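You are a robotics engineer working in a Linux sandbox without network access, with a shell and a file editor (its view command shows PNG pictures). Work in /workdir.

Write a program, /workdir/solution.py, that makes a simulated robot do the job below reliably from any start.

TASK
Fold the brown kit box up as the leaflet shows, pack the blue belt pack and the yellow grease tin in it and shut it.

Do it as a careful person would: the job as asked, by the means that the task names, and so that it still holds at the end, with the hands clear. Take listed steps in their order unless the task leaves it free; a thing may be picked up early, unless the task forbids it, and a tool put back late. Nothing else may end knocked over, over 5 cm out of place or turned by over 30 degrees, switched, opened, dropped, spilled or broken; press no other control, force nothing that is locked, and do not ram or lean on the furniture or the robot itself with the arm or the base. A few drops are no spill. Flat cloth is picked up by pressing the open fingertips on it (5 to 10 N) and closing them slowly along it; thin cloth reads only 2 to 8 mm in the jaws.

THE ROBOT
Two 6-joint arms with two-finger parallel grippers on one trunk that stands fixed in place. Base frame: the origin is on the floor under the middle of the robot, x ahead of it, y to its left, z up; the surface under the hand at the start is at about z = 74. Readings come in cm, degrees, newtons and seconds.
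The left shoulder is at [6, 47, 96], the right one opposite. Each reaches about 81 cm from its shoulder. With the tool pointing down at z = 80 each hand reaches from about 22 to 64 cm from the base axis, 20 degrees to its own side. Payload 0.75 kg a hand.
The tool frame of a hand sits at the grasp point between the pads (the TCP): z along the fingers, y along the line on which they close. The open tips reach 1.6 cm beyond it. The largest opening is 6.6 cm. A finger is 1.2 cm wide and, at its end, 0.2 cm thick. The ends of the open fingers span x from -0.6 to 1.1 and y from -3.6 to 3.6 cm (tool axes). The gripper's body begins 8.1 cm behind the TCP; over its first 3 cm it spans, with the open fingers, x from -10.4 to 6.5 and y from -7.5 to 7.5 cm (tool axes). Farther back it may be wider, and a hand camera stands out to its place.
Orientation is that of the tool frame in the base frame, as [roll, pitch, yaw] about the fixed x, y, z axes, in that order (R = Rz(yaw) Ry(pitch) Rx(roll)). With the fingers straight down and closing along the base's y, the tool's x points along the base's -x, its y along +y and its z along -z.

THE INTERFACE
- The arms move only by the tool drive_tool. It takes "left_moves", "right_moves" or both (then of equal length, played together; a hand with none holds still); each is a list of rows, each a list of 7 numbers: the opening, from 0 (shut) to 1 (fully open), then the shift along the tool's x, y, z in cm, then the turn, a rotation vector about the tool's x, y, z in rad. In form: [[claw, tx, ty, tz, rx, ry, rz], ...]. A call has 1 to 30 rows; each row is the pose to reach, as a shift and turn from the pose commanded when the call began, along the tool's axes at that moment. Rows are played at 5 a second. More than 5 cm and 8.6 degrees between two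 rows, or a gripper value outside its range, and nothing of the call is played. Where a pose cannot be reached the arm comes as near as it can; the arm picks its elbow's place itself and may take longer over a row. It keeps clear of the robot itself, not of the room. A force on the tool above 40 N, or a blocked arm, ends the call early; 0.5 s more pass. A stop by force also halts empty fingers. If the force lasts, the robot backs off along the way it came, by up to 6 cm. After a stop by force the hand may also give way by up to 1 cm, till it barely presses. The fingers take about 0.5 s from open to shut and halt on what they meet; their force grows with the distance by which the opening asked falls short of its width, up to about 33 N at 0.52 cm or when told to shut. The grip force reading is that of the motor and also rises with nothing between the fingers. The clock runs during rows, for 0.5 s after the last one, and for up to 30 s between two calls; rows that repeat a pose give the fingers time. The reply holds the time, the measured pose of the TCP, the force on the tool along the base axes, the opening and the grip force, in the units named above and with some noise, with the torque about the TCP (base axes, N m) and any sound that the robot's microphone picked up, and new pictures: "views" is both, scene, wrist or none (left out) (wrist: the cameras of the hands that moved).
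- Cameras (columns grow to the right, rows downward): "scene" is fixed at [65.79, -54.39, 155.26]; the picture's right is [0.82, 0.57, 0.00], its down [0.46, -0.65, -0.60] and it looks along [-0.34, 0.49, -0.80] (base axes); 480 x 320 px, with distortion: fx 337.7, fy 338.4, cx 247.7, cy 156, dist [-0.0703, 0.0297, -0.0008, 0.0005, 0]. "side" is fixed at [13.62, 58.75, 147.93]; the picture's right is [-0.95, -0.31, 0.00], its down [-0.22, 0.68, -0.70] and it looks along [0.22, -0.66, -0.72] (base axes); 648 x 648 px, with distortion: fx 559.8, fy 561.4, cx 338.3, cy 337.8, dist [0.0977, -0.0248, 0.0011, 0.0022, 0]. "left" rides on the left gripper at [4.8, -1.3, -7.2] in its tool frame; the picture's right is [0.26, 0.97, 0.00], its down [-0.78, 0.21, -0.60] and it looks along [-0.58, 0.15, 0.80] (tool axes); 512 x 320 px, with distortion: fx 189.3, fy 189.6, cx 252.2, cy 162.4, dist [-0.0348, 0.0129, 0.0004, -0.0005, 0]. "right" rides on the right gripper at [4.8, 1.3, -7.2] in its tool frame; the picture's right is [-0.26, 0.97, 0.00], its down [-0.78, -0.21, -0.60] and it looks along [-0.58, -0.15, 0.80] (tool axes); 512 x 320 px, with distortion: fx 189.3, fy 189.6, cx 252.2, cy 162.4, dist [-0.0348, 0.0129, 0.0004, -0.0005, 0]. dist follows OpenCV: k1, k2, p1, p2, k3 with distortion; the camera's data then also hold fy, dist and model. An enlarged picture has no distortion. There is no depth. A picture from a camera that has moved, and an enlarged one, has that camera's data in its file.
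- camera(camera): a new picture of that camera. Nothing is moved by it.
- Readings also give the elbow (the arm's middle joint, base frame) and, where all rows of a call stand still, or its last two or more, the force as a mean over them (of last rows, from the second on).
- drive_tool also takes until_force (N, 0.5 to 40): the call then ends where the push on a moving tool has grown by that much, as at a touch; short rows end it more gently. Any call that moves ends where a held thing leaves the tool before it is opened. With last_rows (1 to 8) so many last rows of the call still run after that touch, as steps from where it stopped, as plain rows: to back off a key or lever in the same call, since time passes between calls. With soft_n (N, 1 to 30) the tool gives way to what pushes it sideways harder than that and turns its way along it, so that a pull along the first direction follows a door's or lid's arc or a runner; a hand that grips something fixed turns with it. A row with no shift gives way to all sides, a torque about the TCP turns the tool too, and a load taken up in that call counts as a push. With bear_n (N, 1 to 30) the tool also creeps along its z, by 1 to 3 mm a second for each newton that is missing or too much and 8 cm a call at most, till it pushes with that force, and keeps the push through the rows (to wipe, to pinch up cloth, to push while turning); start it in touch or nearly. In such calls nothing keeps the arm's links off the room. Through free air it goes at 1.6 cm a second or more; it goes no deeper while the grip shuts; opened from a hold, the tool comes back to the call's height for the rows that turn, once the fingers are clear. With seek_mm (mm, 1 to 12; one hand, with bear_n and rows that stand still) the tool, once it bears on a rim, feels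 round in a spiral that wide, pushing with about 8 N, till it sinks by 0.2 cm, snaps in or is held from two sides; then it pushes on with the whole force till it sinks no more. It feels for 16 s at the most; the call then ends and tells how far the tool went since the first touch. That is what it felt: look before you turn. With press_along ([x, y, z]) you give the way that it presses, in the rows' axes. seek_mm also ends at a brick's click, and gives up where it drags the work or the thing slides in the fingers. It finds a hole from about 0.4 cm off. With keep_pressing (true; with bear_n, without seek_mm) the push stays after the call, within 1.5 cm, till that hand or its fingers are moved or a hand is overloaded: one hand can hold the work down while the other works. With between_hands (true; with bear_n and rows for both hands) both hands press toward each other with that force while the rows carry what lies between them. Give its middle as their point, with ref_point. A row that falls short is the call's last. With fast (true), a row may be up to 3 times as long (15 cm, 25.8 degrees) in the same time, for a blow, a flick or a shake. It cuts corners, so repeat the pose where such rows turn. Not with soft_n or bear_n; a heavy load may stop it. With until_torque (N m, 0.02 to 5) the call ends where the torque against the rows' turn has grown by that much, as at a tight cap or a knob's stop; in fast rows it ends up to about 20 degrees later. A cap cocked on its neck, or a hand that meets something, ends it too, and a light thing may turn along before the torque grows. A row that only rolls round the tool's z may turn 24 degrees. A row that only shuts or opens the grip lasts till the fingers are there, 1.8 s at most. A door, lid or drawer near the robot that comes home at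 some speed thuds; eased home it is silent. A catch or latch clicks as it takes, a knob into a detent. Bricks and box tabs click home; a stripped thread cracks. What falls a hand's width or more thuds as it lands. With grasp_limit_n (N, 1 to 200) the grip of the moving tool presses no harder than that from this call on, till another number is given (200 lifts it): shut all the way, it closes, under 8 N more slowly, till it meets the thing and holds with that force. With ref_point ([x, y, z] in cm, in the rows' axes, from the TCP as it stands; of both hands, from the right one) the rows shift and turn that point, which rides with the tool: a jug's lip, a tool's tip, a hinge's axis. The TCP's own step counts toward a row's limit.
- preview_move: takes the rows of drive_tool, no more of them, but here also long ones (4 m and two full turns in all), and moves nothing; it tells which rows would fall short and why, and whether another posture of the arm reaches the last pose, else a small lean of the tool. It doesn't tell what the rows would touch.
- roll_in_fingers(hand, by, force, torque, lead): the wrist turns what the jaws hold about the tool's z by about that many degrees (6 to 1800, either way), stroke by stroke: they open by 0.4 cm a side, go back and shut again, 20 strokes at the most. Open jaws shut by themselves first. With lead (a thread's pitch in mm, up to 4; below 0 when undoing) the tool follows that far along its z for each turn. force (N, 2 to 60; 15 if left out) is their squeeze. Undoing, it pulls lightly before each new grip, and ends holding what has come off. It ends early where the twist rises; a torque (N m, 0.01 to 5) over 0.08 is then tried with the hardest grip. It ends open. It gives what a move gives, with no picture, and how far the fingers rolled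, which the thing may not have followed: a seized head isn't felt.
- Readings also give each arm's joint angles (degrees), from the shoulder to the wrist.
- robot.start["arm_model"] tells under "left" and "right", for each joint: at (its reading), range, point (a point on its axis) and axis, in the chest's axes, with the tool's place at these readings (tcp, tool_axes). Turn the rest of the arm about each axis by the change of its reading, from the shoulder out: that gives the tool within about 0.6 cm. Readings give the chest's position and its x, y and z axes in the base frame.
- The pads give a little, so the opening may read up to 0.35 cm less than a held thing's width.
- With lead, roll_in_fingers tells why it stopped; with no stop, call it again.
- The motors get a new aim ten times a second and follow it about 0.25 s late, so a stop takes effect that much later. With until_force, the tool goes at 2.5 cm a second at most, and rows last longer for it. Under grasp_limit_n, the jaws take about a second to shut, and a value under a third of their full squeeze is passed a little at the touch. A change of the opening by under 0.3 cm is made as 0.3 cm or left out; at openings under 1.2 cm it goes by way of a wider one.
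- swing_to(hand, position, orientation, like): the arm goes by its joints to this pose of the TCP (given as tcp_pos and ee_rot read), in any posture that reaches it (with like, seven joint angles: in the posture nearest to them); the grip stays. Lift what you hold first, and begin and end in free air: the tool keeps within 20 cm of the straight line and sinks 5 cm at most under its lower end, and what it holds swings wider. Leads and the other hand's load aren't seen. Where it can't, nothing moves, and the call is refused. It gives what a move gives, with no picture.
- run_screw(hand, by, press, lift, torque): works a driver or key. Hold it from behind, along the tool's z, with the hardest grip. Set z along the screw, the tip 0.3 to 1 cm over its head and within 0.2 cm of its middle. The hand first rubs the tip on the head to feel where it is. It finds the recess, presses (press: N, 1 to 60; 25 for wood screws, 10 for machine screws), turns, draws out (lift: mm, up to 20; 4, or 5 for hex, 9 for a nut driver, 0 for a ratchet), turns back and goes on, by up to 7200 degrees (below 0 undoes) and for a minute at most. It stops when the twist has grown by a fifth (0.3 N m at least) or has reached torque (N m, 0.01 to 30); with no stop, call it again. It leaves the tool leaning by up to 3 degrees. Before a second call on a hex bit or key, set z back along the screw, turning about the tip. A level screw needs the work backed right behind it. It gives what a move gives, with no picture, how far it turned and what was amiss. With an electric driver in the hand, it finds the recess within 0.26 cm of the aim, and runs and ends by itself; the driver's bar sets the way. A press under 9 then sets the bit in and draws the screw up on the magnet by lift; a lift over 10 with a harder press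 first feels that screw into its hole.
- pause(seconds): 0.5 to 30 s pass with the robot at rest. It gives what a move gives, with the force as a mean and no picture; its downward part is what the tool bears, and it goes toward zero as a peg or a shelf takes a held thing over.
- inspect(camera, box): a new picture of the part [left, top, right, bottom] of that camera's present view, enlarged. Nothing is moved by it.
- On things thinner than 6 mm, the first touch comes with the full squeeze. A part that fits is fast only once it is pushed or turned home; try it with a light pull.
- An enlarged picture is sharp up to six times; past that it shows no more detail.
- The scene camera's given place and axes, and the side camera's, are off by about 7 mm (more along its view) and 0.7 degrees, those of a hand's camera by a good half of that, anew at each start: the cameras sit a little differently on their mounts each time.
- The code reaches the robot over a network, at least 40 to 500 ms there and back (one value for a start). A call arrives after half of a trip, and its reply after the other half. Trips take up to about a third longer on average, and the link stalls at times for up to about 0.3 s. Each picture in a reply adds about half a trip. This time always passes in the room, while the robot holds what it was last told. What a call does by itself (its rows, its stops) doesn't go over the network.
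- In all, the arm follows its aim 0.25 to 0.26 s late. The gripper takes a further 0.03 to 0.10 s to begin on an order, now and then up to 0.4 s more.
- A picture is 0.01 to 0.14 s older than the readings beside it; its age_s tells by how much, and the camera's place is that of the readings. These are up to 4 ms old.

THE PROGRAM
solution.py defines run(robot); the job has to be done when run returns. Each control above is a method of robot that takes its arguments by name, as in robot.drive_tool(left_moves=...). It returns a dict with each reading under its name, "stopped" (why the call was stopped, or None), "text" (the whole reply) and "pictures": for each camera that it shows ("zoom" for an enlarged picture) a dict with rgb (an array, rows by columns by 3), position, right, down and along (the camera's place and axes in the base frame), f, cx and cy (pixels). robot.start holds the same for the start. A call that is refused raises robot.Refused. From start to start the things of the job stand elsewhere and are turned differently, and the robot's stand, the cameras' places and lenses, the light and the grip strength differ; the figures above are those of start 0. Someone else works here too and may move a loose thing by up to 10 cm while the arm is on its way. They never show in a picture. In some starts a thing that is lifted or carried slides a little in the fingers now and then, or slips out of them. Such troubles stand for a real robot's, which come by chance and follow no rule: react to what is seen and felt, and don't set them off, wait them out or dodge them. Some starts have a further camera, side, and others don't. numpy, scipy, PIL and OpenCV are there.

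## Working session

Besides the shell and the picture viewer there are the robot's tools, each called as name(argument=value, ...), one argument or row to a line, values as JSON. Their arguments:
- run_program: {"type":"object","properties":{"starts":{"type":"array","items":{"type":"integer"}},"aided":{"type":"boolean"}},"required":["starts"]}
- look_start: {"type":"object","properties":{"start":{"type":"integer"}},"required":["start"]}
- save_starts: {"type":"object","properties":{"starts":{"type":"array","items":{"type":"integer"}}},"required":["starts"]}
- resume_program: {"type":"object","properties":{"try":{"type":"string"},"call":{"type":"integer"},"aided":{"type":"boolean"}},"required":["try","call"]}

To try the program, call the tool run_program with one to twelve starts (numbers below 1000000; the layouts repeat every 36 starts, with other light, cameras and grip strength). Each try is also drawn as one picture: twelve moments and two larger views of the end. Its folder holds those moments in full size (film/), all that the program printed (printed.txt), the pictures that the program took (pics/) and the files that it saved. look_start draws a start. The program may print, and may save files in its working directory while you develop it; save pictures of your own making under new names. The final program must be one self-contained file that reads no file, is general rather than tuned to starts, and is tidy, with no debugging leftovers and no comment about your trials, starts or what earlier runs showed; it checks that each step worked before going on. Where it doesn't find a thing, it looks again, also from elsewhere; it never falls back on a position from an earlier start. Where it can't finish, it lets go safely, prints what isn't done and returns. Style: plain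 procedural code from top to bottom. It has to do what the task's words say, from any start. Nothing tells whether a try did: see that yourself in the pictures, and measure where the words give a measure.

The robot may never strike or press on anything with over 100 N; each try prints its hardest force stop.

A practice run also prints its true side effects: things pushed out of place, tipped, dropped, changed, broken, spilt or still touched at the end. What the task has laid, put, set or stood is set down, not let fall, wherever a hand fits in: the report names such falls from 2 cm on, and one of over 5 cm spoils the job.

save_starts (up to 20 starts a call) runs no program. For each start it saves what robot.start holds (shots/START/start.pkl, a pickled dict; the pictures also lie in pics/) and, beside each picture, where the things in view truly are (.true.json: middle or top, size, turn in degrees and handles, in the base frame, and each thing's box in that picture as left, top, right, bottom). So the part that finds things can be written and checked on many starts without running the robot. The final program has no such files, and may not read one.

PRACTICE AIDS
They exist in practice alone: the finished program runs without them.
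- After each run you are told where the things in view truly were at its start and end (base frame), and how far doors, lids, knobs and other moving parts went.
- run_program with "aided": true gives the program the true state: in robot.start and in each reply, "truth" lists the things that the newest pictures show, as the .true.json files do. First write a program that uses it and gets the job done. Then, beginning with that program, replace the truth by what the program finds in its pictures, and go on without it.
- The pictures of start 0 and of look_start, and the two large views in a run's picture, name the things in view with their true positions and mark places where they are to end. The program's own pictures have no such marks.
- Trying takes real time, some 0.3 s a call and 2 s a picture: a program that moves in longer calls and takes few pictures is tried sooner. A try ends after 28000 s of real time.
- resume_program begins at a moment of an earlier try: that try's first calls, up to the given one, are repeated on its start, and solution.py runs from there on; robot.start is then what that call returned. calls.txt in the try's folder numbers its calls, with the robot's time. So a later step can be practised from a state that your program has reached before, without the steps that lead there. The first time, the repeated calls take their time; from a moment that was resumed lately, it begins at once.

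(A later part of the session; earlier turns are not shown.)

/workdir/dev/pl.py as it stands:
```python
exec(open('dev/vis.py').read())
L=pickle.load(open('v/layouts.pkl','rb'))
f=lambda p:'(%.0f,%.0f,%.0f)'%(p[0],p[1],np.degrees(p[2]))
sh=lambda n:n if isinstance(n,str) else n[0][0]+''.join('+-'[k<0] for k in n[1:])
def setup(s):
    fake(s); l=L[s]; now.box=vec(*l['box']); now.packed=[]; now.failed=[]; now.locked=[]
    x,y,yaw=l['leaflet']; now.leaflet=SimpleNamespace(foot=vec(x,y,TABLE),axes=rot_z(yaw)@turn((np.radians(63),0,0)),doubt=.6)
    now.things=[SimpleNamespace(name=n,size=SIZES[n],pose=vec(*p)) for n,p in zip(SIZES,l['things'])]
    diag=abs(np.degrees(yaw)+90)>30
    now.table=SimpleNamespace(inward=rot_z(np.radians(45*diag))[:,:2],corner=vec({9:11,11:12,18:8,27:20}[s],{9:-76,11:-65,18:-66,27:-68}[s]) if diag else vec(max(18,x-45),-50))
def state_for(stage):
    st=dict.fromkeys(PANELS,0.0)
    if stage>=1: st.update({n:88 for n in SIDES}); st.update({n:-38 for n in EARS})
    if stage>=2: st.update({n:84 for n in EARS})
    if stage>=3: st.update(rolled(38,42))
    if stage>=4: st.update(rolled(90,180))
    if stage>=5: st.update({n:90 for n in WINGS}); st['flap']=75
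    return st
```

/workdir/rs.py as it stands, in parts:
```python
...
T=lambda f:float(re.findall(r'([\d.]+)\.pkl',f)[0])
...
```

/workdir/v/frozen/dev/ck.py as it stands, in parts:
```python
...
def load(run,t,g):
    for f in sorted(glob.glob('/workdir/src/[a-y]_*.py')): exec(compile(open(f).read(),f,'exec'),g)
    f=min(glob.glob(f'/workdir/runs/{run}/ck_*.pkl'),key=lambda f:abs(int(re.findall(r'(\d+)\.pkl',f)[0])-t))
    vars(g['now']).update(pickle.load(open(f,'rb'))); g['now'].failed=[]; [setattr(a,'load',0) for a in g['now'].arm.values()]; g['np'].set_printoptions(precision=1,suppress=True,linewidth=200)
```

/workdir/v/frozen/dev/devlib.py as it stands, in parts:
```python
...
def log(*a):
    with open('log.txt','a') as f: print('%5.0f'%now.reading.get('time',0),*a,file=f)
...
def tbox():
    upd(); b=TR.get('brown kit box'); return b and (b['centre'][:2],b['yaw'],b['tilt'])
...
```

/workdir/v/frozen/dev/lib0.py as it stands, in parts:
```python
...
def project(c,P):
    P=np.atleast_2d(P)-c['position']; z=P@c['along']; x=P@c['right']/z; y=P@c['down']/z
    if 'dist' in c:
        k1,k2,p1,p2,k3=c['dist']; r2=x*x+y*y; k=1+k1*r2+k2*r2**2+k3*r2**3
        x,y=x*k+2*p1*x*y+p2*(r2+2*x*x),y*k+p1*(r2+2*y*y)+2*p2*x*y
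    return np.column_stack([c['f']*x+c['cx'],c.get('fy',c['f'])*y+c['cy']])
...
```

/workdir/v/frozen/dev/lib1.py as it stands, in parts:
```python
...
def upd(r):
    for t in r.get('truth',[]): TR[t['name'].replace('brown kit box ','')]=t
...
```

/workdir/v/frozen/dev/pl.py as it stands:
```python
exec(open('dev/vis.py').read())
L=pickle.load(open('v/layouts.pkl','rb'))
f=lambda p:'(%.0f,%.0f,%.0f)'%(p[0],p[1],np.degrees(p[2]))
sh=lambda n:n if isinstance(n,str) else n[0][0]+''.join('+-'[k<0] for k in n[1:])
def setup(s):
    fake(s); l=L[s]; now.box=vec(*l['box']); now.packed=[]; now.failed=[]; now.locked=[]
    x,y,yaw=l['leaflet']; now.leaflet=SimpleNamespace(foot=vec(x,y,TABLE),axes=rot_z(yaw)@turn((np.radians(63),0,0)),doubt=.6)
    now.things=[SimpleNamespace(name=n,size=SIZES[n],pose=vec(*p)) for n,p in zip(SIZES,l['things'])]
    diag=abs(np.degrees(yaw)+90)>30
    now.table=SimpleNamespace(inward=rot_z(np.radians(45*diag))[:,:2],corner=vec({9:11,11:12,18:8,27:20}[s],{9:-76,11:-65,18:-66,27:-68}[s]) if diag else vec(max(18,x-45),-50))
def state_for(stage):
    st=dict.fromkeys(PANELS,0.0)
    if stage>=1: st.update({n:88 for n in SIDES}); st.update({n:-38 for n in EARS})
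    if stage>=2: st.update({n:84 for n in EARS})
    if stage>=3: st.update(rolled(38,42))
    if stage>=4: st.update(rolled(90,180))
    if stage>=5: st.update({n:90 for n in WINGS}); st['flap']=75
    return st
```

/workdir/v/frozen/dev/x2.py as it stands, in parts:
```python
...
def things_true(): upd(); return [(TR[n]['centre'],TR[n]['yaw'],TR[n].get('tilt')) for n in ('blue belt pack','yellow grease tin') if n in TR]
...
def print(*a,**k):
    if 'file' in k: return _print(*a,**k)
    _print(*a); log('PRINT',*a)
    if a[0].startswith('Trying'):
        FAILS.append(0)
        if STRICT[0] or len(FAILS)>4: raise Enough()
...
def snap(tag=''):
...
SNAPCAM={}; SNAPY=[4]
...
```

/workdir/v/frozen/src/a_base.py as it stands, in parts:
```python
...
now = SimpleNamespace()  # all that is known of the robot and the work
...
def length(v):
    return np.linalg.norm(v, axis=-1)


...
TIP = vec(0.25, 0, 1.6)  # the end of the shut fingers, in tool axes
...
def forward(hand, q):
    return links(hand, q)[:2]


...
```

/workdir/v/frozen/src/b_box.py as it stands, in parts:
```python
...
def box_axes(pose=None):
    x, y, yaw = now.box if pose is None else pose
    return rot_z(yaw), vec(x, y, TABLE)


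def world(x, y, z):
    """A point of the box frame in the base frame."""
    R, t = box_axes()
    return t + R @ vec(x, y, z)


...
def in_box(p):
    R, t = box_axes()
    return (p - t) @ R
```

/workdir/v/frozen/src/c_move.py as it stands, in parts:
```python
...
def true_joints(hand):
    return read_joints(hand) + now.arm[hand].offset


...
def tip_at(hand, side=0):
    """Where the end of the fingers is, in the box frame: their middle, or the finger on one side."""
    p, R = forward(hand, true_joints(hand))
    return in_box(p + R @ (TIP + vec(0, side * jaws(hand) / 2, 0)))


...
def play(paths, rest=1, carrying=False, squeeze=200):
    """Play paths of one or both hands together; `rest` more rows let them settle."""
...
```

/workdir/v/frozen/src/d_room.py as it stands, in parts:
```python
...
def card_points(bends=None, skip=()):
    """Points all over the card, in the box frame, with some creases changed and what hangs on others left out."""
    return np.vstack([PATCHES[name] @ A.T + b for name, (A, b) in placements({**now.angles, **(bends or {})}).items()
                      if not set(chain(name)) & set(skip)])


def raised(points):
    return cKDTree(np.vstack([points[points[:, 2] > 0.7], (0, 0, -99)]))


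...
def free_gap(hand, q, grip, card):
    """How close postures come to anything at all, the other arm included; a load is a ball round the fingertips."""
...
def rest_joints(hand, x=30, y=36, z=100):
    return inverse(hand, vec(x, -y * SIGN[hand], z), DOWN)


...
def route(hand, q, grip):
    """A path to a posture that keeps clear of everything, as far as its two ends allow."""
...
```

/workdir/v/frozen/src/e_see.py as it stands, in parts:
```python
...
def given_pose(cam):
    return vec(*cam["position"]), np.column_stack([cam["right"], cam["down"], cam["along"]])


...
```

```bash
cd /workdir && cat tx.sh lg.sh sn.sh rs.py mk.sh; cat dev/x2.py; ls runs/083_start36 runs/083_start36/film | head -60
```

```text
#!/bin/bash
# tx.sh run t0 t1 [keys]: per-call angles and forces
python3 - "$@" <<'P'
import sys,re
run,a,b=sys.argv[1],float(sys.argv[2]),float(sys.argv[3]); keys=(sys.argv[4] if len(sys.argv)>4 else 'BW LID FL LW RW').split()
for l in open(f'/workdir/runs/{run}/texts.txt'):
    t=float(l.split()[0])
    if a<=t<=b and 'swing_to' not in l:
        n=re.search(r"'left': (\d+), 'right': (\d+)",l).groups(); F=re.findall(r'\], \[([^\]]*)\]\)',l)
        st=re.findall(r'stopped in row \d+ \(\w+ hand\)|heard: [a-z, ]+|out of reach',l)
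        print('%.0f'%t,'/'.join(n),*[w for w in l.split() if w.split('=')[0] in keys and '=' in w],'|',*['(%s)'%','.join('%.0f'%float(x) for x in f.split(',')) for f in F],*st)
P
#!/bin/bash
# lg.sh [grep -v pattern] [width]: logs of the last run
cd /workdir; n=$(ls runs | tail -1 | cut -c1-3); for d in runs/${n}_*; do echo "== $d"; grep -v "${1:-^$}" $d/log.txt | cut -c1-${2:-200}; done
#!/bin/bash
# sn.sh run:time ... : montage of the snapshots
python3 - "$@" <<'P'
import sys,cv2,glob,numpy as np
cols=[]
for a in sys.argv[1:]:
    r,t=a.split(':'); ims=[cv2.imread(f) for f in sorted(glob.glob('/workdir/runs/%s/snap_%04d*_s*.png'%(r,int(t))))]
    ims=[cv2.resize(i,(420,420)) for i in ims]; ims+=[0*ims[0]]*(2-len(ims)); cols.append(np.vstack(ims[:2]))
cv2.imwrite('/workdir/v/a.png',np.hstack(cols))
P
#!/usr/bin/env python3
# rs.py run time extra.py : builds solution.py that restores the checkpoint and calls exp()
import sys,glob,base64,pickle,subprocess,re
run,t=sys.argv[1],float(sys.argv[2])
T=lambda f:float(re.findall(r'([\d.]+)\.pkl',f)[0])
f=min(glob.glob(f'runs/{run}/ck_*.pkl'),key=lambda f:abs(T(f)-t))
L=[l.split() for l in open(f'runs/{run}/calls.txt') if l[:1].isdigit()]
m=re.findall(r'ck_(\d+)_',f)
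n=int(m[0]) if m else max(int(l[0]) for l in L if float(l[1])<T(f)+.5)
st=pickle.load(open(f,'rb'))
for a in st['arm'].values(): a.camera.cam={**a.camera.cam,'rgb':a.camera.cam['rgb'][...,:0]}; a.camera.cam.pop('truth',None)
open('v/resume.py','w').write('''
def run(robot):
    restore(robot,%r,%d)
    try: exp()
    except Enough: pass
    except Exception: log(traceback.format_exc())
    finally: log('END',angs(),things_true()); dump()
'''%(base64.b64encode(pickle.dumps(st)),n))
subprocess.run(['./mk.sh','dev/x2.py','v/resume.py']+sys.argv[3:])
print('call',n,[l for l in L if int(l[0])==n],f)
#!/bin/bash
cd /workdir; cat src/[a-y]_*.py dev/devlib.py "$@" > solution.py; python3 -m py_compile solution.py

import traceback
sh=lambda n:n if isinstance(n,str) or n is None else n[0][0]+''.join('+-'[k<0] for k in n[1:])
def things_true(): upd(); return [(TR[n]['centre'],TR[n]['yaw'],TR[n].get('tilt')) for n in ('blue belt pack','yellow grease tin') if n in TR]
def both():
    upd(); o=[]
    for n,k in SH.items():
        t,m=TR.get(n,{}).get('now',0),now.angles[KEY[n]]
        if (abs(t-LASTA.get(k,(0,0))[0])>2.5 or abs(m-LASTA.get(k,(0,0))[1])>4): o.append('%s=%.0f/%.0f'%(k,t,m)); LASTA[k]=(t,m)
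    return ' '.join(o)
LASTA={}
def boxerr():
    b=tbox()
    if not b: return ''
    e=deg(now.box)-vec(*b[0],b[1]); e[2]=(e[2]+180)%360-180
    return '(%.0f,%.0f,%.0f) e(%.1f,%.1f,%.1f)'%(*deg(now.box),*e)
STRICT=[False]; FAILS=[]
class Enough(Exception): pass
def _act(r,plan):
    n=plan.job.name; ok=n not in still_open(['front'] if n=='top' else [n])
    log('DONE' if ok else 'FAILED',sh(n),both(),boxerr())
    if not ok:
        snap(); FAILS.append(n)
        if STRICT[0] or len(FAILS)>4: raise Enough()
for _n in ('raise_panel','turn_ear','lift_front','lock_front','shut_lid','pack'): hook(_n,after=_act)
WORK={k:(a,globals()[b.__name__],c) for k,(a,b,c) in WORK.items()}
def _hold(plan):
    s=plan.stops[0]; log('PLAN',sh(plan.job.name),plan.hand[0],'%.1f'%plan.cost,v1(s.tip[:2]),v1(s.R[:2,2]),s.side,'hold',v1(plan.helps[0][0].tip[:2]),v1(plan.helps[0][0].R[:2,2]))
hook('take_hold',before=_hold,after=lambda r,p: r or log('HOLD FAILED'))
v1=lambda v:'('+','.join(('%.1f'%x).replace('.0','').replace('-0,','0,') for x in v)+')'
LF=[None,None]
hook('fit_outline',after=lambda r,*a: LF.__setitem__(0,r))
hook('guess_shape',after=lambda r,sht,n,e: LF.__setitem__(1,[*r[0].values(),r[1]]))
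def _rb(r,shot,names,m):
    if not r: log('  read_box failed',shot.n,shot.hand,sh(names),'share %.2f'%LF[0].share,LF[0].count,names and np.array(LF[1]))
hook('read_box',after=_rb)
hook('slide_box',before=lambda g: log('SLIDE to',v1(deg(g))))
hook('drag',after=lambda r,g: r and log('  drag',boxerr())); hook('tow',after=lambda r,g: r and log('  tow',boxerr()))
hook('prise_once',after=lambda r,*a: log('  prise %.0f'%r))
hook('hoist_lid',after=lambda r,*a: log('  lift',angs(),'|',mine()))
hook('carry',after=lambda r,p: log('CARRY',p.job.name,p.hand[0],'%.1f'%p.cost,r,deg(p.job.thing.pose),things_true()))
hook('look_at_thing',after=lambda r,t: log('  seen',t.name,deg(t.pose),deg(pose_in_box(t.pose))))
hook('survey',after=lambda r: log('leaflet',now.leaflet.foot,'edge',now.table.inward[:,0],now.table.corner,[deg(t.pose) for t in now.things]))
_print=print
def print(*a,**k):
    if 'file' in k: return _print(*a,**k)
    _print(*a); log('PRINT',*a)
    if a[0].startswith('Trying'):
        FAILS.append(0)
        if STRICT[0] or len(FAILS)>4: raise Enough()
_run=run
def run(robot):
    try: _run(robot)
    except Enough: pass
    except Exception: log(traceback.format_exc()); raise
    finally: log('END',angs(),things_true()); dump()
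import copy,base64
def _ck(*a):
    st={k:v for k,v in vars(now).items() if k not in ('robot','reading','failed')}
    pickle.dump(st,open('ck_%d_%.0f.pkl'%(CALLS[0],now.reading['time']),'wb'))
CALLS=[0]
hook('look_at_box',after=_ck); hook('survey',after=_ck); hook('look_at_thing',after=_ck)
def snap(tag=''):
    for c in ('scene','side'):
        cam=now.robot.start['pictures'].get(c) if 'pictures' in now.robot.start else None
        cam=cam or SNAPCAM.get(c)
        if not cam: continue
        eye,axes=given_pose(cam); u=project(cam,(world(0,SNAPY[0],5)-eye)@axes); r=cam['f']*19/length(world(0,0,0)-eye)
        H,W=(320,480) if c=='scene' else (648,648)
        b=[int(max(0,u[0]-r)),int(max(0,u[1]-r)),int(min(W,u[0]+r)),int(min(H,u[1]+r))]
        cv2.imwrite('snap_%04.0f%s_%s.png'%(now.reading['time'],tag,c),now.robot.inspect(camera=c,box=b)['pictures']['zoom']['rgb'][...,::-1])
SNAPCAM={}; SNAPY=[4]
_play=play
def play(*a,**k):
    try: return _play(*a,**k)
    except Trouble: snap(); raise
VERBOSE=set(); INOP=[None]
_follow=follow
def some(keys): return ' '.join(w for w in angs().split() if w.split('=')[0] in keys.split())
def heard(): return re.findall('heard:.*',now.reading['text'])
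def follow(hand,stops,pace=0.8,**o):
    if INOP[0] is None: return _follow(hand,stops,pace,**o)
    for i,s in enumerate(stops):
        _follow(hand,[s],pace,**{**o,'rest':o.get('rest',1) if i==len(stops)-1 else 0})
        log('    ',hand[0],s.tip,'off',tip_at(hand,s.side)-s.tip,'w %.1f'%jaws(hand),some(INOP[0]),*heard())
def verbose(fn,keys,cond=lambda p:True):
    def b(p,*a):
        if cond(p): upd(now.robot.camera(camera='scene')); INOP[0]=keys
    hook(fn,before=b,after=lambda *a: INOP.__setitem__(0,None))
    global WORK; WORK={k:(a,globals()[b.__name__],c) for k,(a,b,c) in WORK.items()}
def restore(robot,blob,n):
    CALLS[0]=n
    for c in ('scene','side'):
        try: SNAPCAM[c]=robot.camera(camera=c)['pictures'][c]; CALLS[0]+=1
        except robot.Refused: pass
    vars(now).update(pickle.loads(base64.b64decode(blob))); now.robot=Spy(robot); now.reading=robot.start; now.failed=[]; now.shut=False
    if not hasattr(now,'table'): now.table=SimpleNamespace(inward=now.edge.axes[:,:2],corner=vec(now.edge.distance,-50 if now.edge.axes[0,0]>.9 else -68))
    for a in now.arm.values(): a.load=0
class Spy:
    def __init__(s,r): s.r=r; s.Refused=r.Refused; s.start=r.start
    def __getattr__(s,n):
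        def f(*a,**k):
            r=getattr(s.r,n)(*a,**k); CALLS[0]+=1
            if n not in('camera','inspect'):
                with open('texts.txt','a') as o: _print('%.1f'%r['time'],n,{h:len(k.get(h+'_moves',[])) for h in HANDS},' | '.join(l for l in r['text'].split('\n') if not re.match(r'(time|left_|right_|chest|truth|left joints|right joints)',l)),(upd(r),angs0())[1],'W=%.1f/%.1f'%tuple(r[h+'_gripper_width'] for h in HANDS),*[(r[h+'_joint angles'],r[h+'_force']) for h in HANDS],file=o)
            return r
        return f
_run2=run
def run(robot): _run2(Spy(robot))

def angs0(): return ' '.join(f"{s}={TR[n]['now']:.0f}" for n,s in SH.items() if n in TR and abs(TR[n]['now'])>0.9)
runs/083_start36:
calls.txt
ck_107_306.pkl
ck_112_320.pkl
ck_131_361.pkl
ck_141_402.pkl
ck_148_424.pkl
ck_157_459.pkl
ck_164_479.pkl
ck_173_513.pkl
ck_187_566.pkl
ck_198_596.pkl
ck_207_617.pkl
ck_223_664.pkl
ck_228_679.pkl
ck_233_692.pkl
ck_245_732.pkl
ck_252_750.pkl
ck_267_787.pkl
ck_276_823.pkl
ck_282_838.pkl
ck_313_909.pkl
ck_54_133.pkl
ck_63_179.pkl
ck_74_206.pkl
ck_80_223.pkl
ck_98_261.pkl
data.pkl
film
film.png
log.txt
pics
printed.txt
snap_0692_scene.png
snap_0692_side.png
solution.py
texts.txt

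runs/083_start36/film:
00_0s.png
01_38s.png
02_82s.png
03_117s.png
04_207s.png
05_300s.png
06_424s.png
07_589s.png
08_817s.png
09_963s.png
10_1135s.png
11_1268s.png
```

```bash
cd /workdir && ./tx.sh 083_start36 895 960 "" | cut -c1-260 | head -60; grep -n "" runs/083_start36/log.txt | awk '{ if ($2>880 && $2<1000) print }' | cut -c1-220 | head -30
```

```text
896 3/0 | (-4,3,0) (-1,-1,26)
898 0/3 | (-4,3,0) (-1,-4,27) heard: click, click 
900 9/0 | (0,0,-4) (0,-3,27)
903 0/11 | (0,-0,-3) (1,2,-4)
909 21/0 | (-1,2,-3) (1,2,-5)
936 0/20 | (2,-1,-0) (5,2,1)
938 8/0 | (5,-8,-3) (4,4,0)
942 12/0 | (-0,1,1) (3,2,0)
945 5/0 | (0,-1,1) (3,2,0)
947 5/0 | (-0,-1,-4) (2,3,-0)
950 7/0 | (4,-7,-1) (2,2,1)
956 19/0 | (-7,5,-2) (1,2,-0)
37:  909 DONE front LS=91/90 LF=90/90 RF=90/90 FW=90/90 WT=94/90 IW=85/90 (42,2,192) e(0.0,1.0,0.5)
38:  909 SLIDE to (46.3,8.2,132)
39:  947   tow (42,2,192) e(-2.2,24.7,54.5)
40:  950   read_box failed 50 left None share 0.17 45 None
41:  956   read_box failed 51 left None share 0.11 10 None
42:  967   read_box failed 52 left None share 0.62 42 None
43:  973   read_box failed 53 left None share 0.19 30 None
44:  977   read_box failed 54 right None share 0.03 6 None
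45:  988   read_box failed 55 left None share 0.24 27 None
46:  995   read_box failed 56 left None share 0.12 19 None
47:  999   read_box failed 57 right None share 0.03 6 None
```

```bash
cd /workdir && cat dev/devlib.py | head -70; cat dev/ck.py; cat > v/q5.py <<'P'
exec(open('dev/pl.py').read().split('def setup')[0]) if False else None
import glob,sys,pickle
src=''.join(open(f).read() for f in sorted(glob.glob('src/[a-y]_*.py')))
exec(src)
sys.path.insert(0,'dev'); import ck
ck.load('083_start36',909,globals())
np.set_printoptions(precision=1,suppress=True,linewidth=200)
h='right'
print(now.box, {k:round(v) for k,v in now.angles.items()})
print(in_box(forward(h,now.arm[h].q)[0]), now.arm[h].grip)
for r in route(h,rest_joints(h),1):
    p,R=forward(h,r.q); print(in_box(p+R@TIP), round(r.grip,2), free_gap(h,r.q[None],r.grip,raised(card_points())), np.degrees(r.q))
P
python3 v/q5.py
```

```text
import pickle, time, os
np.set_printoptions(precision=2, suppress=True, linewidth=220)
def log(*a):
    with open('log.txt','a') as f: print('%5.0f'%now.reading.get('time',0),*a,file=f)
TR={}
KEY={'left side':('side',-1),'right side':('side',1),'left front ear':('ear',-1,-1),'right front ear':('ear',1,-1),'left back ear':('ear',-1,1),'right back ear':('ear',1,1),'front wall':'front','wall top':'top','inner wall':'inner','back wall':'back','lid':'lid','left lid wing':('wing',-1),'right lid wing':('wing',1),'lid flap':'flap'}
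SH={'left side':'LS','right side':'RS','left front ear':'LF','right front ear':'RF','left back ear':'LB','right back ear':'RB','front wall':'FW','wall top':'WT','inner wall':'IW','back wall':'BW','lid':'LID','left lid wing':'LW','right lid wing':'RW','lid flap':'FL'}
def upd(r=None):
    r=r or now.reading
    for t in r.get('truth') or []: TR[t['name'].replace('brown kit box ','')]=t
def angs():
    upd(); return ' '.join(f"{s}={TR[n]['now']:.0f}" for n,s in SH.items() if n in TR and abs(TR[n]['now'])>0.9)
def mine():
    return ' '.join(f"{s}={now.angles[KEY[n]]:.0f}" for n,s in SH.items() if abs(now.angles[KEY[n]])>0.9)
def deg(p): return vec(p[0],p[1],np.degrees(p[2]))
def tbox():
    upd(); b=TR.get('brown kit box'); return b and (b['centre'][:2],b['yaw'],b['tilt'])
def hook(name,before=None,after=None):
    f=globals()[name]
    def g(*a,**k):
        if before: before(*a,**k)
        r=f(*a,**k)
        if after: after(r,*a,**k)
        return r
    g.__name__=name; globals()[name]=g
SHOTS=[]
def _develop(r,hand,cam): SHOTS.append((hand,cam,{h:now.arm[h].q.copy() for h in HANDS},{h:now.arm[h].grip for h in HANDS},now.box.copy(),dict(now.angles),{h:(now.arm[h].offset,now.arm[h].camera.error) for h in HANDS})); r.n=len(SHOTS)-1
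hook('develop',after=_develop)
def _cal(r,fits): pass
hook('calibrate',after=_cal)
def dump():
    pickle.dump((SHOTS,TR),open('data.pkl','wb'))
import glob,pickle,re
def load(run,t,g):
    for f in sorted(glob.glob('/workdir/src/[a-y]_*.py')): exec(compile(open(f).read(),f,'exec'),g)
    f=min(glob.glob(f'/workdir/runs/{run}/ck_*.pkl'),key=lambda f:abs(int(re.findall(r'(\d+)\.pkl',f)[0])-t))
    vars(g['now']).update(pickle.load(open(f,'rb'))); g['now'].failed=[]; [setattr(a,'load',0) for a in g['now'].arm.values()]; g['np'].set_printoptions(precision=1,suppress=True,linewidth=200)
[42.1  1.5  3.4] {'floor': 0, 'front': 90, 'top': 90, 'inner': 90, 'back': 0, 'lid': 0, 'flap': 0, ('side', 1): 90, ('ear', 1, 1): 90, ('ear', 1, -1): 90, ('wing', 1): 0, ('side', -1): 90, ('ear', -1, 1): 90, ('ear', -1, -1): 90, ('wing', -1): 0}
[ 7.8 -6.5  9.1] 0.0
[ 5.2 -3.6  9.4] 1 [2.2] [ 71.3  39.4  85.3 -61.6  39.9  25.9]
[ 4.1 -0.7 10.8] 1 [4.] [ 68.8  36.5  87.1 -58.4  41.9  25.9]
[ 3.3  2.3 12. ] 1 [5.7] [ 66.4  33.5  88.9 -55.1  43.8  25.8]
[ 2.7  5.2 13.2] 1 [7.1] [ 63.9  30.6  90.6 -51.9  45.8  25.7]
[ 2.4  8.1 14.3] 1 [6.5] [ 61.5  27.6  92.4 -48.6  47.8  25.7]
[ 2.4 11.  15.4] 1 [5.6] [ 59.   24.7  94.2 -45.4  49.8  25.6]
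[ 2.7 13.7 16.3] 1 [5.8] [ 56.5  21.7  96.  -42.2  51.8  25.5]
[ 3.2 16.4 17.2] 1 [7.] [ 54.1  18.8  97.8 -38.9  53.7  25.4]
[ 3.9 18.9 18. ] 1 [8.8] [ 51.6  15.8  99.5 -35.7  55.7  25.4]
[ 4.8 21.2 18.8] 1 [11.1] [ 49.2  12.9 101.3 -32.4  57.7  25.3]
[ 5.9 23.4 19.5] 1 [13.7] [ 46.7   9.9 103.1 -29.2  59.7  25.2]
[ 7.1 25.4 20.2] 1 [16.3] [ 44.3   7.  104.9 -25.9  61.7  25.2]
[ 8.5 27.2 20.8] 1 [18.9] [ 41.8   4.  106.7 -22.7  63.7  25.1]
[10.  28.8 21.4] 1 [20.6] [ 39.4   1.1 108.4 -19.5  65.6  25. ]
[11.6 30.1 21.9] 1 [21.2] [ 36.9  -1.9 110.2 -16.2  67.6  25. ]
[13.3 31.3 22.5] 1 [20.7] [ 34.4  -4.8 112.  -13.   69.6  24.9]
[15.  32.3 23. ] 1 [20.2] [ 32.   -7.8 113.8  -9.7  71.6  24.8]
[16.7 33.  23.5] 1 [19.7] [ 29.5 -10.7 115.6  -6.5  73.6  24.8]
[18.5 33.6 23.9] 1 [19.2] [ 27.1 -13.7 117.3  -3.2  75.5  24.7]
[20.2 34.  24.4] 1 [18.8] [ 24.6 -16.7 119.1   0.   77.5  24.6]
```

```bash
cd /workdir && cat > dev/y90.py <<'P'
def exp():
    def t(tag):
        upd(now.robot.camera(camera='scene')); log(tag,tbox(),things_true(),tip_at('right'),tip_at('left'))
    t('start'); snap('a')
    now.reading=now.robot.pause(seconds=20); t('paused')
    path=route('right',rest_joints('right'),1)
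    for k in range(0,len(path),4):
        play({'right':path[k:k+4]},rest=0); t('k%d'%k)
        if k==0: snap('b')
P
./rs.py 083_start36 909 dev/y90.py; sed -n 310,320p runs/083_start36/calls.txt | cut -c1-200
```

```text
call 313 [['313', '909.7', 's', 'camera']] runs/083_start36/ck_313_909.pkl
310 900.2 s drive_tool
311 903.4 s drive_tool
312 909.2 s drive_tool
313 909.7 s camera
314 935.5 s drive_tool
315 938.2 s drive_tool
316 942.2 s drive_tool
317 944.7 s drive_tool
318 946.7 s drive_tool
319 949.7 s drive_tool
320 950.1 s camera
```

View /workdir/runs/083_start36/film/09_963s.png

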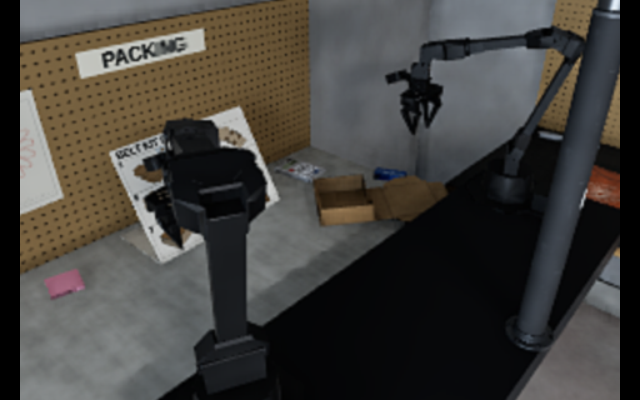

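resume_program(
  try="083_start36",
  call=313,
  aided=true,
)

```text
start 36: the program ran to its end; ended at 949 s after 19 calls; force stops 0; side effects: none; picture: runs/084_start36/film.png
truly, at the start (base frame, cm): brown kit box middle [44.4, 8.2, 74.1], turned 176.0 degrees; blue belt pack middle [38.4, -34.8, 75.0], turned -54.0 degrees; brown kit box inside top [44.4, 8.1, 74.3], turned 176.0 degrees; yellow grease tin middle [24.2, -13.7, 75.0], turned -62.0 degrees; brown kit box right side middle [32.6, 9.1, 74.1], turned to -0.0 degrees (shut 90.0, open 0.0); brown kit box right back ear middle [31.9, -1.2, 74.1], turned to 0.0 degrees (shut 90.0, open 0.0); brown kit box back wall middle [43.7, -2.1, 74.1], turned to -0.0 degrees (shut 90.0, open 0.0); brown kit box right front ear middle [33.4, 19.3, 74.1], turned to -0.0 degrees (shut 90.0, open 0.0); brown kit box front wall middle [45.1, 18.5, 74.1], turned to -0.0 degrees (shut 90.0, open 0.0); brown kit box right lid wing middle [32.3, -11.4, 74.1], turned to 0.0 degrees (shut 90.0, open 0.0); brown kit box wall top middle [45.3, 21.5, 74.1], turned to -0.0 degrees (shut 90.0, open 0.0); brown kit box lid middle [43.0, -11.8, 74.1], turned to 0.0 degrees (shut 90.0, open 0.0); brown kit box left side middle [56.2, 7.4, 74.1], turned to -0.0 degrees (shut 90.0, open 0.0); brown kit box inner wall middle [45.6, 24.4, 74.1], turned to -0.0 degrees (shut 90.0, open 0.0); brown kit box left back ear middle [55.5, -2.8, 74.1], turned to 0.0 degrees (shut 90.0, open 0.0); brown kit box lid flap middle [42.3, -21.2, 74.1], turned to 0.0 degrees (shut 90.0, open 0.0)
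truly, at the end (base frame, cm): brown kit box middle [42.9, -21.2, 74.5], turned 143.0 degrees; blue belt pack middle [45.3, -47.9, 75.0], turned 22.0 degrees; brown kit box inside top [42.8, -21.3, 74.6], turned 143.0 degrees; yellow grease tin middle [31.3, -40.8, 75.0], turned -93.0 degrees; leaflet middle [70.3, 7.6, 87.3], turned -88.0 degrees; brown kit box lid middle [30.9, -37.2, 76.1], turned to 1.9 degrees (shut 90.0, open 0.0); brown kit box lid flap middle [25.3, -44.7, 77.2], turned to 0.1 degrees (shut 90.0, open 0.0); brown kit box right lid wing middle [22.1, -31.1, 76.1], turned to -0.6 degrees (shut 90.0, open 0.0); brown kit box right back ear middle [33.7, -23.1, 77.4], turned to 94.0 degrees (shut 90.0, open 0.0); brown kit box left lid wing middle [39.3, -43.9, 76.2], turned to 1.1 degrees (shut 90.0, open 0.0); brown kit box back wall middle [36.7, -29.4, 75.1], turned to 2.2 degrees (shut 90.0, open 0.0); brown kit box left back ear middle [43.5, -30.6, 77.4], turned to 91.3 degrees (shut 90.0, open 0.0); brown kit box right front ear middle [42.4, -11.5, 76.8], turned to 89.6 degrees (shut 90.0, open 0.0); brown kit box wall top middle [47.4, -15.1, 79.4], turned to 94.0 degrees (shut 90.0, open 0.0); brown kit box front wall middle [47.5, -14.9, 76.8], turned to 89.5 degrees (shut 90.0, open 0.0); brown kit box inner wall middle [47.1, -15.5, 76.8], turned to 85.2 degrees (shut 90.0, open 0.0)
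truly, parts that move: brown kit box right side turns from 90 (shut) to 0 (open) degrees: -0 at the start, -0 to 161.2 on the way, 90.9 at the end; brown kit box right back ear turns from 90 (shut) to 0 (open) degrees: 0 at the start, -78.8 to 172 on the way, 94 at the end; brown kit box back wall turns from 90 (shut) to 0 (open) degrees: -0 at the start, -0.8 to 6 on the way, 2.2 at the end; brown kit box right front ear turns from 90 (shut) to 0 (open) degrees: -0 at the start, -78.9 to 172 on the way, 89.6 at the end; brown kit box front wall turns from 90 (shut) to 0 (open) degrees: -0 at the start, -0 to 90.6 on the way, 89.5 at the end; brown kit box right lid wing turns from 90 (shut) to 0 (open) degrees: 0 at the start, -0.6 to 0.1 on the way, -0.6 at the end; brown kit box wall top turns from 90 (shut) to 0 (open) degrees: -0 at the start, -0.1 to 97.8 on the way, 94 at the end; brown kit box lid turns from 90 (shut) to 0 (open) degrees: 0 at the start, -0.3 to 4.2 on the way, 1.9 at the end
```

```bash
cd /workdir && cat runs/084_start36/log.txt | cut -c1-250; ls runs/084_start36; cat runs/084_start36/texts.txt | cut -c1-400
```

```text
  910 start ([42.1, 0.5], -168.0, 4) [([46.9, -39.1, 75.0], -1.0, 0), ([31.3, -40.8, 75.0], -94.0, 0)] [ 6.7  -6.49  7.98] [-12.25  -6.46  17.5 ]
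  934 paused ([42.0, 0.7], -168.0, 5) [([46.9, -39.1, 75.0], -1.0, 0), ([31.3, -40.8, 75.0], -94.0, 0)] [ 6.66 -6.68  8.52] [-12.46  -6.37  18.2 ]
  937 k0 ([43.0, -11.2], 170.0, 11) [([45.4, -45.8, 75.0], 3.0, 0), ([31.3, -40.8, 75.0], -94.0, 0)] [ 2.66  5.28 13.36] [-12.46  -6.37  18.24]
  941 k4 ([42.2, -20.9], 148.0, 21) [([45.3, -47.7, 75.0], 20.0, 0), ([31.3, -40.8, 75.0], -94.0, 0)] [ 2.91 16.33 17.52] [-12.47  -6.39  18.29]
  943 k8 ([42.9, -21.2], 143.0, 3) [([45.3, -47.9, 75.0], 22.0, 0), ([31.3, -40.8, 75.0], -93.0, 0)] [ 7.09 25.31 20.37] [-12.48  -6.39  18.32]
  946 k12 ([42.9, -21.2], 143.0, 3) [([45.3, -47.9, 75.0], 22.0, 0), ([31.3, -40.8, 75.0], -93.0, 0)] [13.15 31.24 22.71] [-12.49  -6.41  18.33]
  948 k16 ([42.9, -21.2], 143.0, 3) [([45.3, -47.9, 75.0], 22.0, 0), ([31.3, -40.8, 75.0], -93.0, 0)] [20.03 33.9  24.62] [-12.49  -6.41  18.36]
  948 END LS=91 RS=91 LF=90 RF=90 LB=91 RB=94 FW=90 WT=94 IW=85 BW=2 LID=2 LW=1 [([45.3, -47.9, 75.0], 22.0, 0), ([31.3, -40.8, 75.0], -93.0, 0)]
calls.txt
data.pkl
film
film.png
log.txt
pics
printed.txt
snap_0910a_scene.png
snap_0910a_side.png
snap_0937b_scene.png
snap_0937b_side.png
solution.py
texts.txt
934.4 pause {'left': 0, 'right': 0}  LS=91 RS=91 LF=90 RF=90 LB=92 RB=94 FW=90 WT=94 IW=85 W=6.5/0.0 ([36.9, 40.5, 0.0, 52.5, 7.6, 69.9, -73.0], [2.0, -1.4, -1.4]) ([74.5, 41.8, 0.0, 83.6, -69.0, 39.7, 27.5], [0.7, 0.7, -1.8])
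936.9 drive_tool {'left': 0, 'right': 4}  LS=91 RS=91 LF=90 RF=90 LB=92 RB=94 FW=90 WT=94 IW=85 BW=1 W=6.5/6.6 ([36.9, 40.4, 0.0, 52.5, 7.6, 69.9, -73.0], [1.0, -1.6, -0.5]) ([64.5, 30.1, 0.0, 91.2, -56.4, 47.3, 27.2], [4.0, 6.6, -2.4])
940.6 drive_tool {'left': 0, 'right': 4}  LS=91 RS=91 LF=90 RF=90 LB=92 RB=94 FW=90 WT=94 IW=85 BW=6 LID=4 W=6.5/6.6 ([36.9, 40.4, 0.0, 52.5, 7.6, 69.9, -73.0], [1.2, -0.9, -0.7]) ([54.8, 18.5, 0.0, 98.0, -44.1, 55.2, 27.1], [5.0, 5.9, -1.5])
943.1 drive_tool {'left': 0, 'right': 4}  LS=91 RS=91 LF=90 RF=90 LB=91 RB=94 FW=90 WT=94 IW=85 BW=2 LID=2 LW=1 W=6.5/6.6 ([36.9, 40.4, 0.0, 52.5, 7.6, 69.9, -73.0], [2.3, -0.9, -0.8]) ([45.2, 6.6, 0.0, 105.3, -30.9, 63.2, 27.3], [4.1, 5.0, -0.9])
945.5 drive_tool {'left': 0, 'right': 4}  LS=91 RS=91 LF=90 RF=90 LB=91 RB=94 FW=90 WT=94 IW=85 BW=2 LID=2 LW=1 W=6.5/6.6 ([36.9, 40.4, 0.0, 52.5, 7.6, 69.9, -73.0], [1.7, -0.8, 0.0]) ([35.1, -5.4, 0.0, 112.4, -17.6, 70.9, 26.6], [4.3, 3.5, 0.8])
948.0 drive_tool {'left': 0, 'right': 4}  LS=91 RS=91 LF=90 RF=90 LB=91 RB=94 FW=90 WT=94 IW=85 BW=2 LID=2 LW=1 W=6.5/6.6 ([36.9, 40.3, 0.0, 52.5, 7.6, 69.9, -73.0], [1.9, -0.5, -0.4]) ([25.4, -17.0, 0.0, 119.3, -4.5, 79.0, 26.2], [3.8, 3.4, 1.0])
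```

```bash
cd /workdir && ./sn.sh 084_start36:910 084_start36:937
```

```text
(no output)
```

View /workdir/v/a.png

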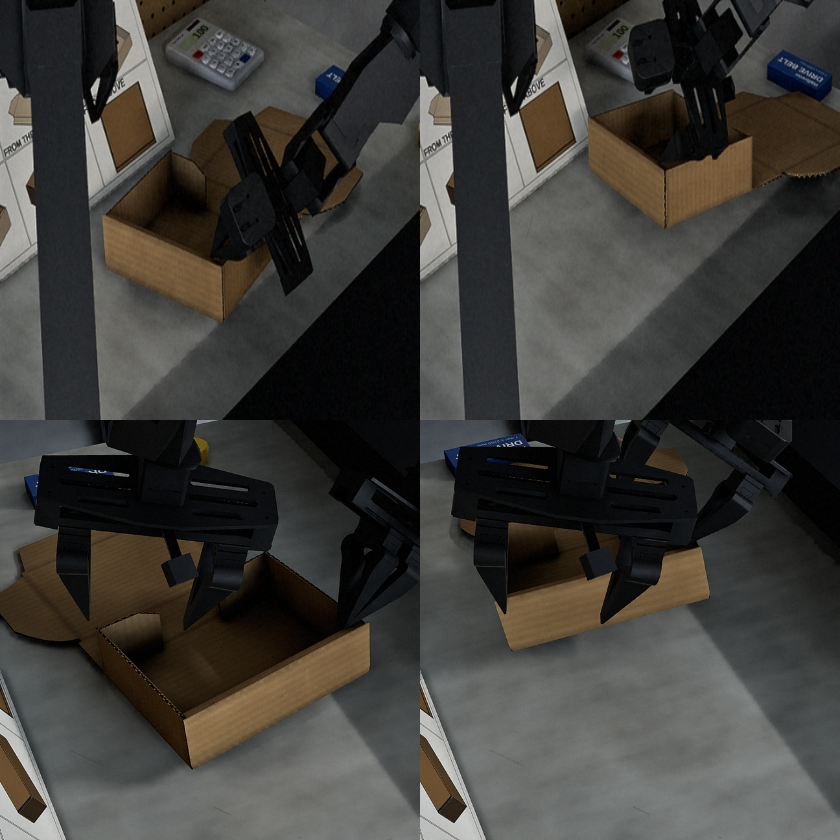

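```bash
cd /workdir && ./tx.sh 083_start36 870 910 "FW WT IW W RS RF" | cut -c1-200; grep PLAN runs/083_start36/log.txt | tail -1; cat > dev/y90.py <<'P'
def zoom(p,r,tag):
    for c in ('scene','side'):
        cam=SNAPCAM.get(c)
        if not cam: continue
        eye,axes=given_pose(cam); u=project(cam,(p-eye)@axes); k=cam['f']*r/length(p-eye)
        cv2.imwrite('snap_%04.0f%s_%s.png'%(now.reading['time'],tag,c),now.robot.inspect(camera=c,box=[int(u[0]-k),int(u[1]-k),int(u[0]+k),int(u[1]+k)])['pictures']['zoom']['rgb'][...,::-1])
def exp():
    zoom(world(*tip_at('right')),7,'a')
    log(in_box(forward('right',true_joints('right'))[0]), box_axes()[0].T@forward('right',true_joints('right'))[1])
    cv2.imwrite('r.png',now.robot.camera(camera='right')['pictures']['right']['rgb'][...,::-1])
    cv2.imwrite('rz.png',now.robot.inspect(camera='right',box=[180,120,340,260])['pictures']['zoom']['rgb'][...,::-1])
P
./rs.py 083_start36 909 dev/y90.py
```

```text
871 0/4 RS=91 RF=90 FW=90 WT=71 IW=110 W=0.8/0.0 | (1,-2,-0) (0,1,2)
874 3/0 RS=91 RF=90 FW=90 WT=70 IW=109 W=1.0/0.0 | (6,-5,1) (0,1,2)
876 0/6 RS=91 RF=90 FW=90 WT=70 IW=109 W=1.0/0.0 | (4,-4,-0) (-1,-2,17)
878 0/8 RS=91 RF=90 FW=90 WT=70 IW=109 W=1.0/0.0 | (3,-3,-1) (2,4,-5)
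880 0/2 RS=91 RF=90 FW=90 WT=70 IW=109 W=1.0/0.0 | (4,-4,-0) (0,2,2)
881 0/4 RS=91 RF=90 FW=90 WT=70 IW=109 W=1.0/0.0 | (2,-4,-0) (0,1,4)
884 0/5 RS=91 RF=90 FW=90 WT=70 IW=109 W=1.0/0.0 | (3,-3,1) (1,4,-3)
885 0/3 RS=91 RF=90 FW=90 WT=69 IW=109 W=1.0/0.0 | (2,-4,0) (-2,-6,2)
887 0/4 RS=91 RF=90 FW=90 WT=70 IW=109 W=1.0/0.0 | (2,-1,0) (-2,-5,7)
888 3/0 RS=91 RF=90 FW=90 WT=70 IW=109 W=1.0/0.0 | (3,-2,1) (-1,-4,8)
891 0/6 RS=91 RF=90 FW=90 WT=70 IW=109 W=1.0/0.0 | (1,-3,0) (-2,-4,20)
892 3/0 RS=91 RF=90 FW=90 WT=70 IW=109 W=1.0/0.0 | (2,-2,0) (-0,-3,20)
894 0/4 RS=91 RF=90 FW=90 WT=70 IW=109 W=1.0/0.0 | (1,-2,-0) (-0,0,25)
896 3/0 RS=91 RF=90 FW=90 WT=70 IW=109 W=0.9/0.0 | (-4,3,0) (-1,-1,26)
898 0/3 RS=91 RF=90 FW=90 WT=80 IW=100 W=0.8/0.0 | (-4,3,0) (-1,-4,27) heard: click, click 
900 9/0 RS=91 RF=90 FW=90 WT=95 IW=86 W=2.1/0.0 | (0,0,-4) (0,-3,27)
903 0/11 RS=91 RF=90 FW=90 WT=94 IW=85 W=2.1/0.0 | (0,-0,-3) (1,2,-4)
909 21/0 RS=91 RF=90 FW=90 WT=94 IW=85 W=6.5/0.0 | (-1,2,-3) (1,2,-5)
  823 PLAN front l 1.7 (0,-14.7) (0.2,0.5) -1 hold (0,5.5) (-0.1,-0.5)
call 313 [['313', '909.7', 's', 'camera']] runs/083_start36/ck_313_909.pkl
```

resume_program(
  try="083_start36",
  call=313,
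  aided=true,
)

```text
start 36: the program ran to its end; ended at 914 s after 6 calls; force stops 0; side effects: kit box roll is still touched; picture: runs/085_start36/film.png
truly, at the start (base frame, cm): brown kit box middle [44.4, 8.2, 74.1], turned 176.0 degrees; blue belt pack middle [38.4, -34.8, 75.0], turned -54.0 degrees; brown kit box inside top [44.4, 8.1, 74.3], turned 176.0 degrees; yellow grease tin middle [24.2, -13.7, 75.0], turned -62.0 degrees; brown kit box right side middle [32.6, 9.1, 74.1], turned to -0.0 degrees (shut 90.0, open 0.0); brown kit box right back ear middle [31.9, -1.2, 74.1], turned to 0.0 degrees (shut 90.0, open 0.0); brown kit box back wall middle [43.7, -2.1, 74.1], turned to -0.0 degrees (shut 90.0, open 0.0); brown kit box right front ear middle [33.4, 19.3, 74.1], turned to -0.0 degrees (shut 90.0, open 0.0); brown kit box front wall middle [45.1, 18.5, 74.1], turned to -0.0 degrees (shut 90.0, open 0.0); brown kit box right lid wing middle [32.3, -11.4, 74.1], turned to 0.0 degrees (shut 90.0, open 0.0); brown kit box wall top middle [45.3, 21.5, 74.1], turned to -0.0 degrees (shut 90.0, open 0.0); brown kit box lid middle [43.0, -11.8, 74.1], turned to 0.0 degrees (shut 90.0, open 0.0); brown kit box left side middle [56.2, 7.4, 74.1], turned to -0.0 degrees (shut 90.0, open 0.0); brown kit box inner wall middle [45.6, 24.4, 74.1], turned to -0.0 degrees (shut 90.0, open 0.0); brown kit box left back ear middle [55.5, -2.8, 74.1], turned to 0.0 degrees (shut 90.0, open 0.0); brown kit box lid flap middle [42.3, -21.2, 74.1], turned to 0.0 degrees (shut 90.0, open 0.0)
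truly, at the end (base frame, cm): brown kit box middle [42.1, 0.5, 76.0], turned -168.0 degrees; blue belt pack middle [46.9, -39.1, 75.0], turned -1.0 degrees; brown kit box inside top [42.1, 0.3, 76.1], turned -168.0 degrees; yellow grease tin middle [31.3, -40.8, 75.0], turned -94.0 degrees; brown kit box right side middle [33.4, -1.4, 79.1], turned to 90.9 degrees (shut 90.0, open 0.0); brown kit box wall top middle [41.0, 7.5, 81.6], turned to 94.1 degrees (shut 90.0, open 0.0); brown kit box inner wall middle [40.9, 7.2, 79.0], turned to 85.1 degrees (shut 90.0, open 0.0); brown kit box front wall middle [40.7, 7.9, 79.0], turned to 89.5 degrees (shut 90.0, open 0.0); brown kit box right back ear middle [37.6, -7.8, 78.5], turned to 94.2 degrees (shut 90.0, open 0.0); brown kit box left side middle [51.2, 2.3, 78.1], turned to 91.2 degrees (shut 90.0, open 0.0); brown kit box back wall middle [44.2, -9.6, 75.4], turned to 0.4 degrees (shut 90.0, open 0.0); leaflet middle [70.3, 7.6, 87.3], turned -88.0 degrees; brown kit box left back ear middle [49.7, -5.4, 77.8], turned to 91.6 degrees (shut 90.0, open 0.0); brown kit box right lid wing middle [35.7, -21.7, 75.6], turned to 0.1 degrees (shut 90.0, open 0.0); brown kit box lid middle [46.1, -19.2, 75.0], turned to 0.8 degrees (shut 90.0, open 0.0); brown kit box left lid wing middle [56.7, -17.3, 74.4], turned to 0.2 degrees (shut 90.0, open 0.0)
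truly, parts that move: brown kit box right side turns from 90 (shut) to 0 (open) degrees: -0 at the start, -0 to 90.9 on the way, 90.9 at the end; brown kit box right back ear turns from 90 (shut) to 0 (open) degrees: 0 at the start, 0 to 94.2 on the way, 94.2 at the end; brown kit box back wall turns from 90 (shut) to 0 (open) degrees: -0 at the start, -0 to 0.4 on the way, 0.4 at the end; brown kit box right front ear turns from 90 (shut) to 0 (open) degrees: -0 at the start, -0 to -0 on the way, -0 at the end; brown kit box front wall turns from 90 (shut) to 0 (open) degrees: -0 at the start, -0 to 89.5 on the way, 89.5 at the end; brown kit box right lid wing turns from 90 (shut) to 0 (open) degrees: 0 at the start, 0 to 0.1 on the way, 0.1 at the end; brown kit box wall top turns from 90 (shut) to 0 (open) degrees: -0 at the start, -0 to 94.1 on the way, 94.1 at the end; brown kit box lid turns from 90 (shut) to 0 (open) degrees: 0 at the start, 0 to 0.8 on the way, 0.8 at the end
```

```bash
cd /workdir && cat runs/085_start36/log.txt | cut -c1-200; python3 - <<'P'
import cv2,glob,numpy as np
fs=sorted(glob.glob('runs/085_start36/snap*'))+['runs/085_start36/r.png','runs/085_start36/rz.png']
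ims=[cv2.resize(cv2.convertScaleAbs(cv2.imread(f),alpha=1.8),(500,450)) for f in fs]
cv2.imwrite('v/a.png',np.vstack([np.hstack(ims[:2]),np.hstack(ims[2:4])]))
P
```

```text
  910 [ 7.85 -6.46  9.12] [[ 0.02  0.69 -0.72]
 [ 0.97 -0.19 -0.16]
 [-0.24 -0.7  -0.68]]
  910 END LS=91 RS=91 LB=92 RB=94 FW=90 WT=94 IW=85 [([46.9, -39.1, 75.0], -1.0, 0), ([31.3, -40.8, 75.0], -94.0, 0)]
```

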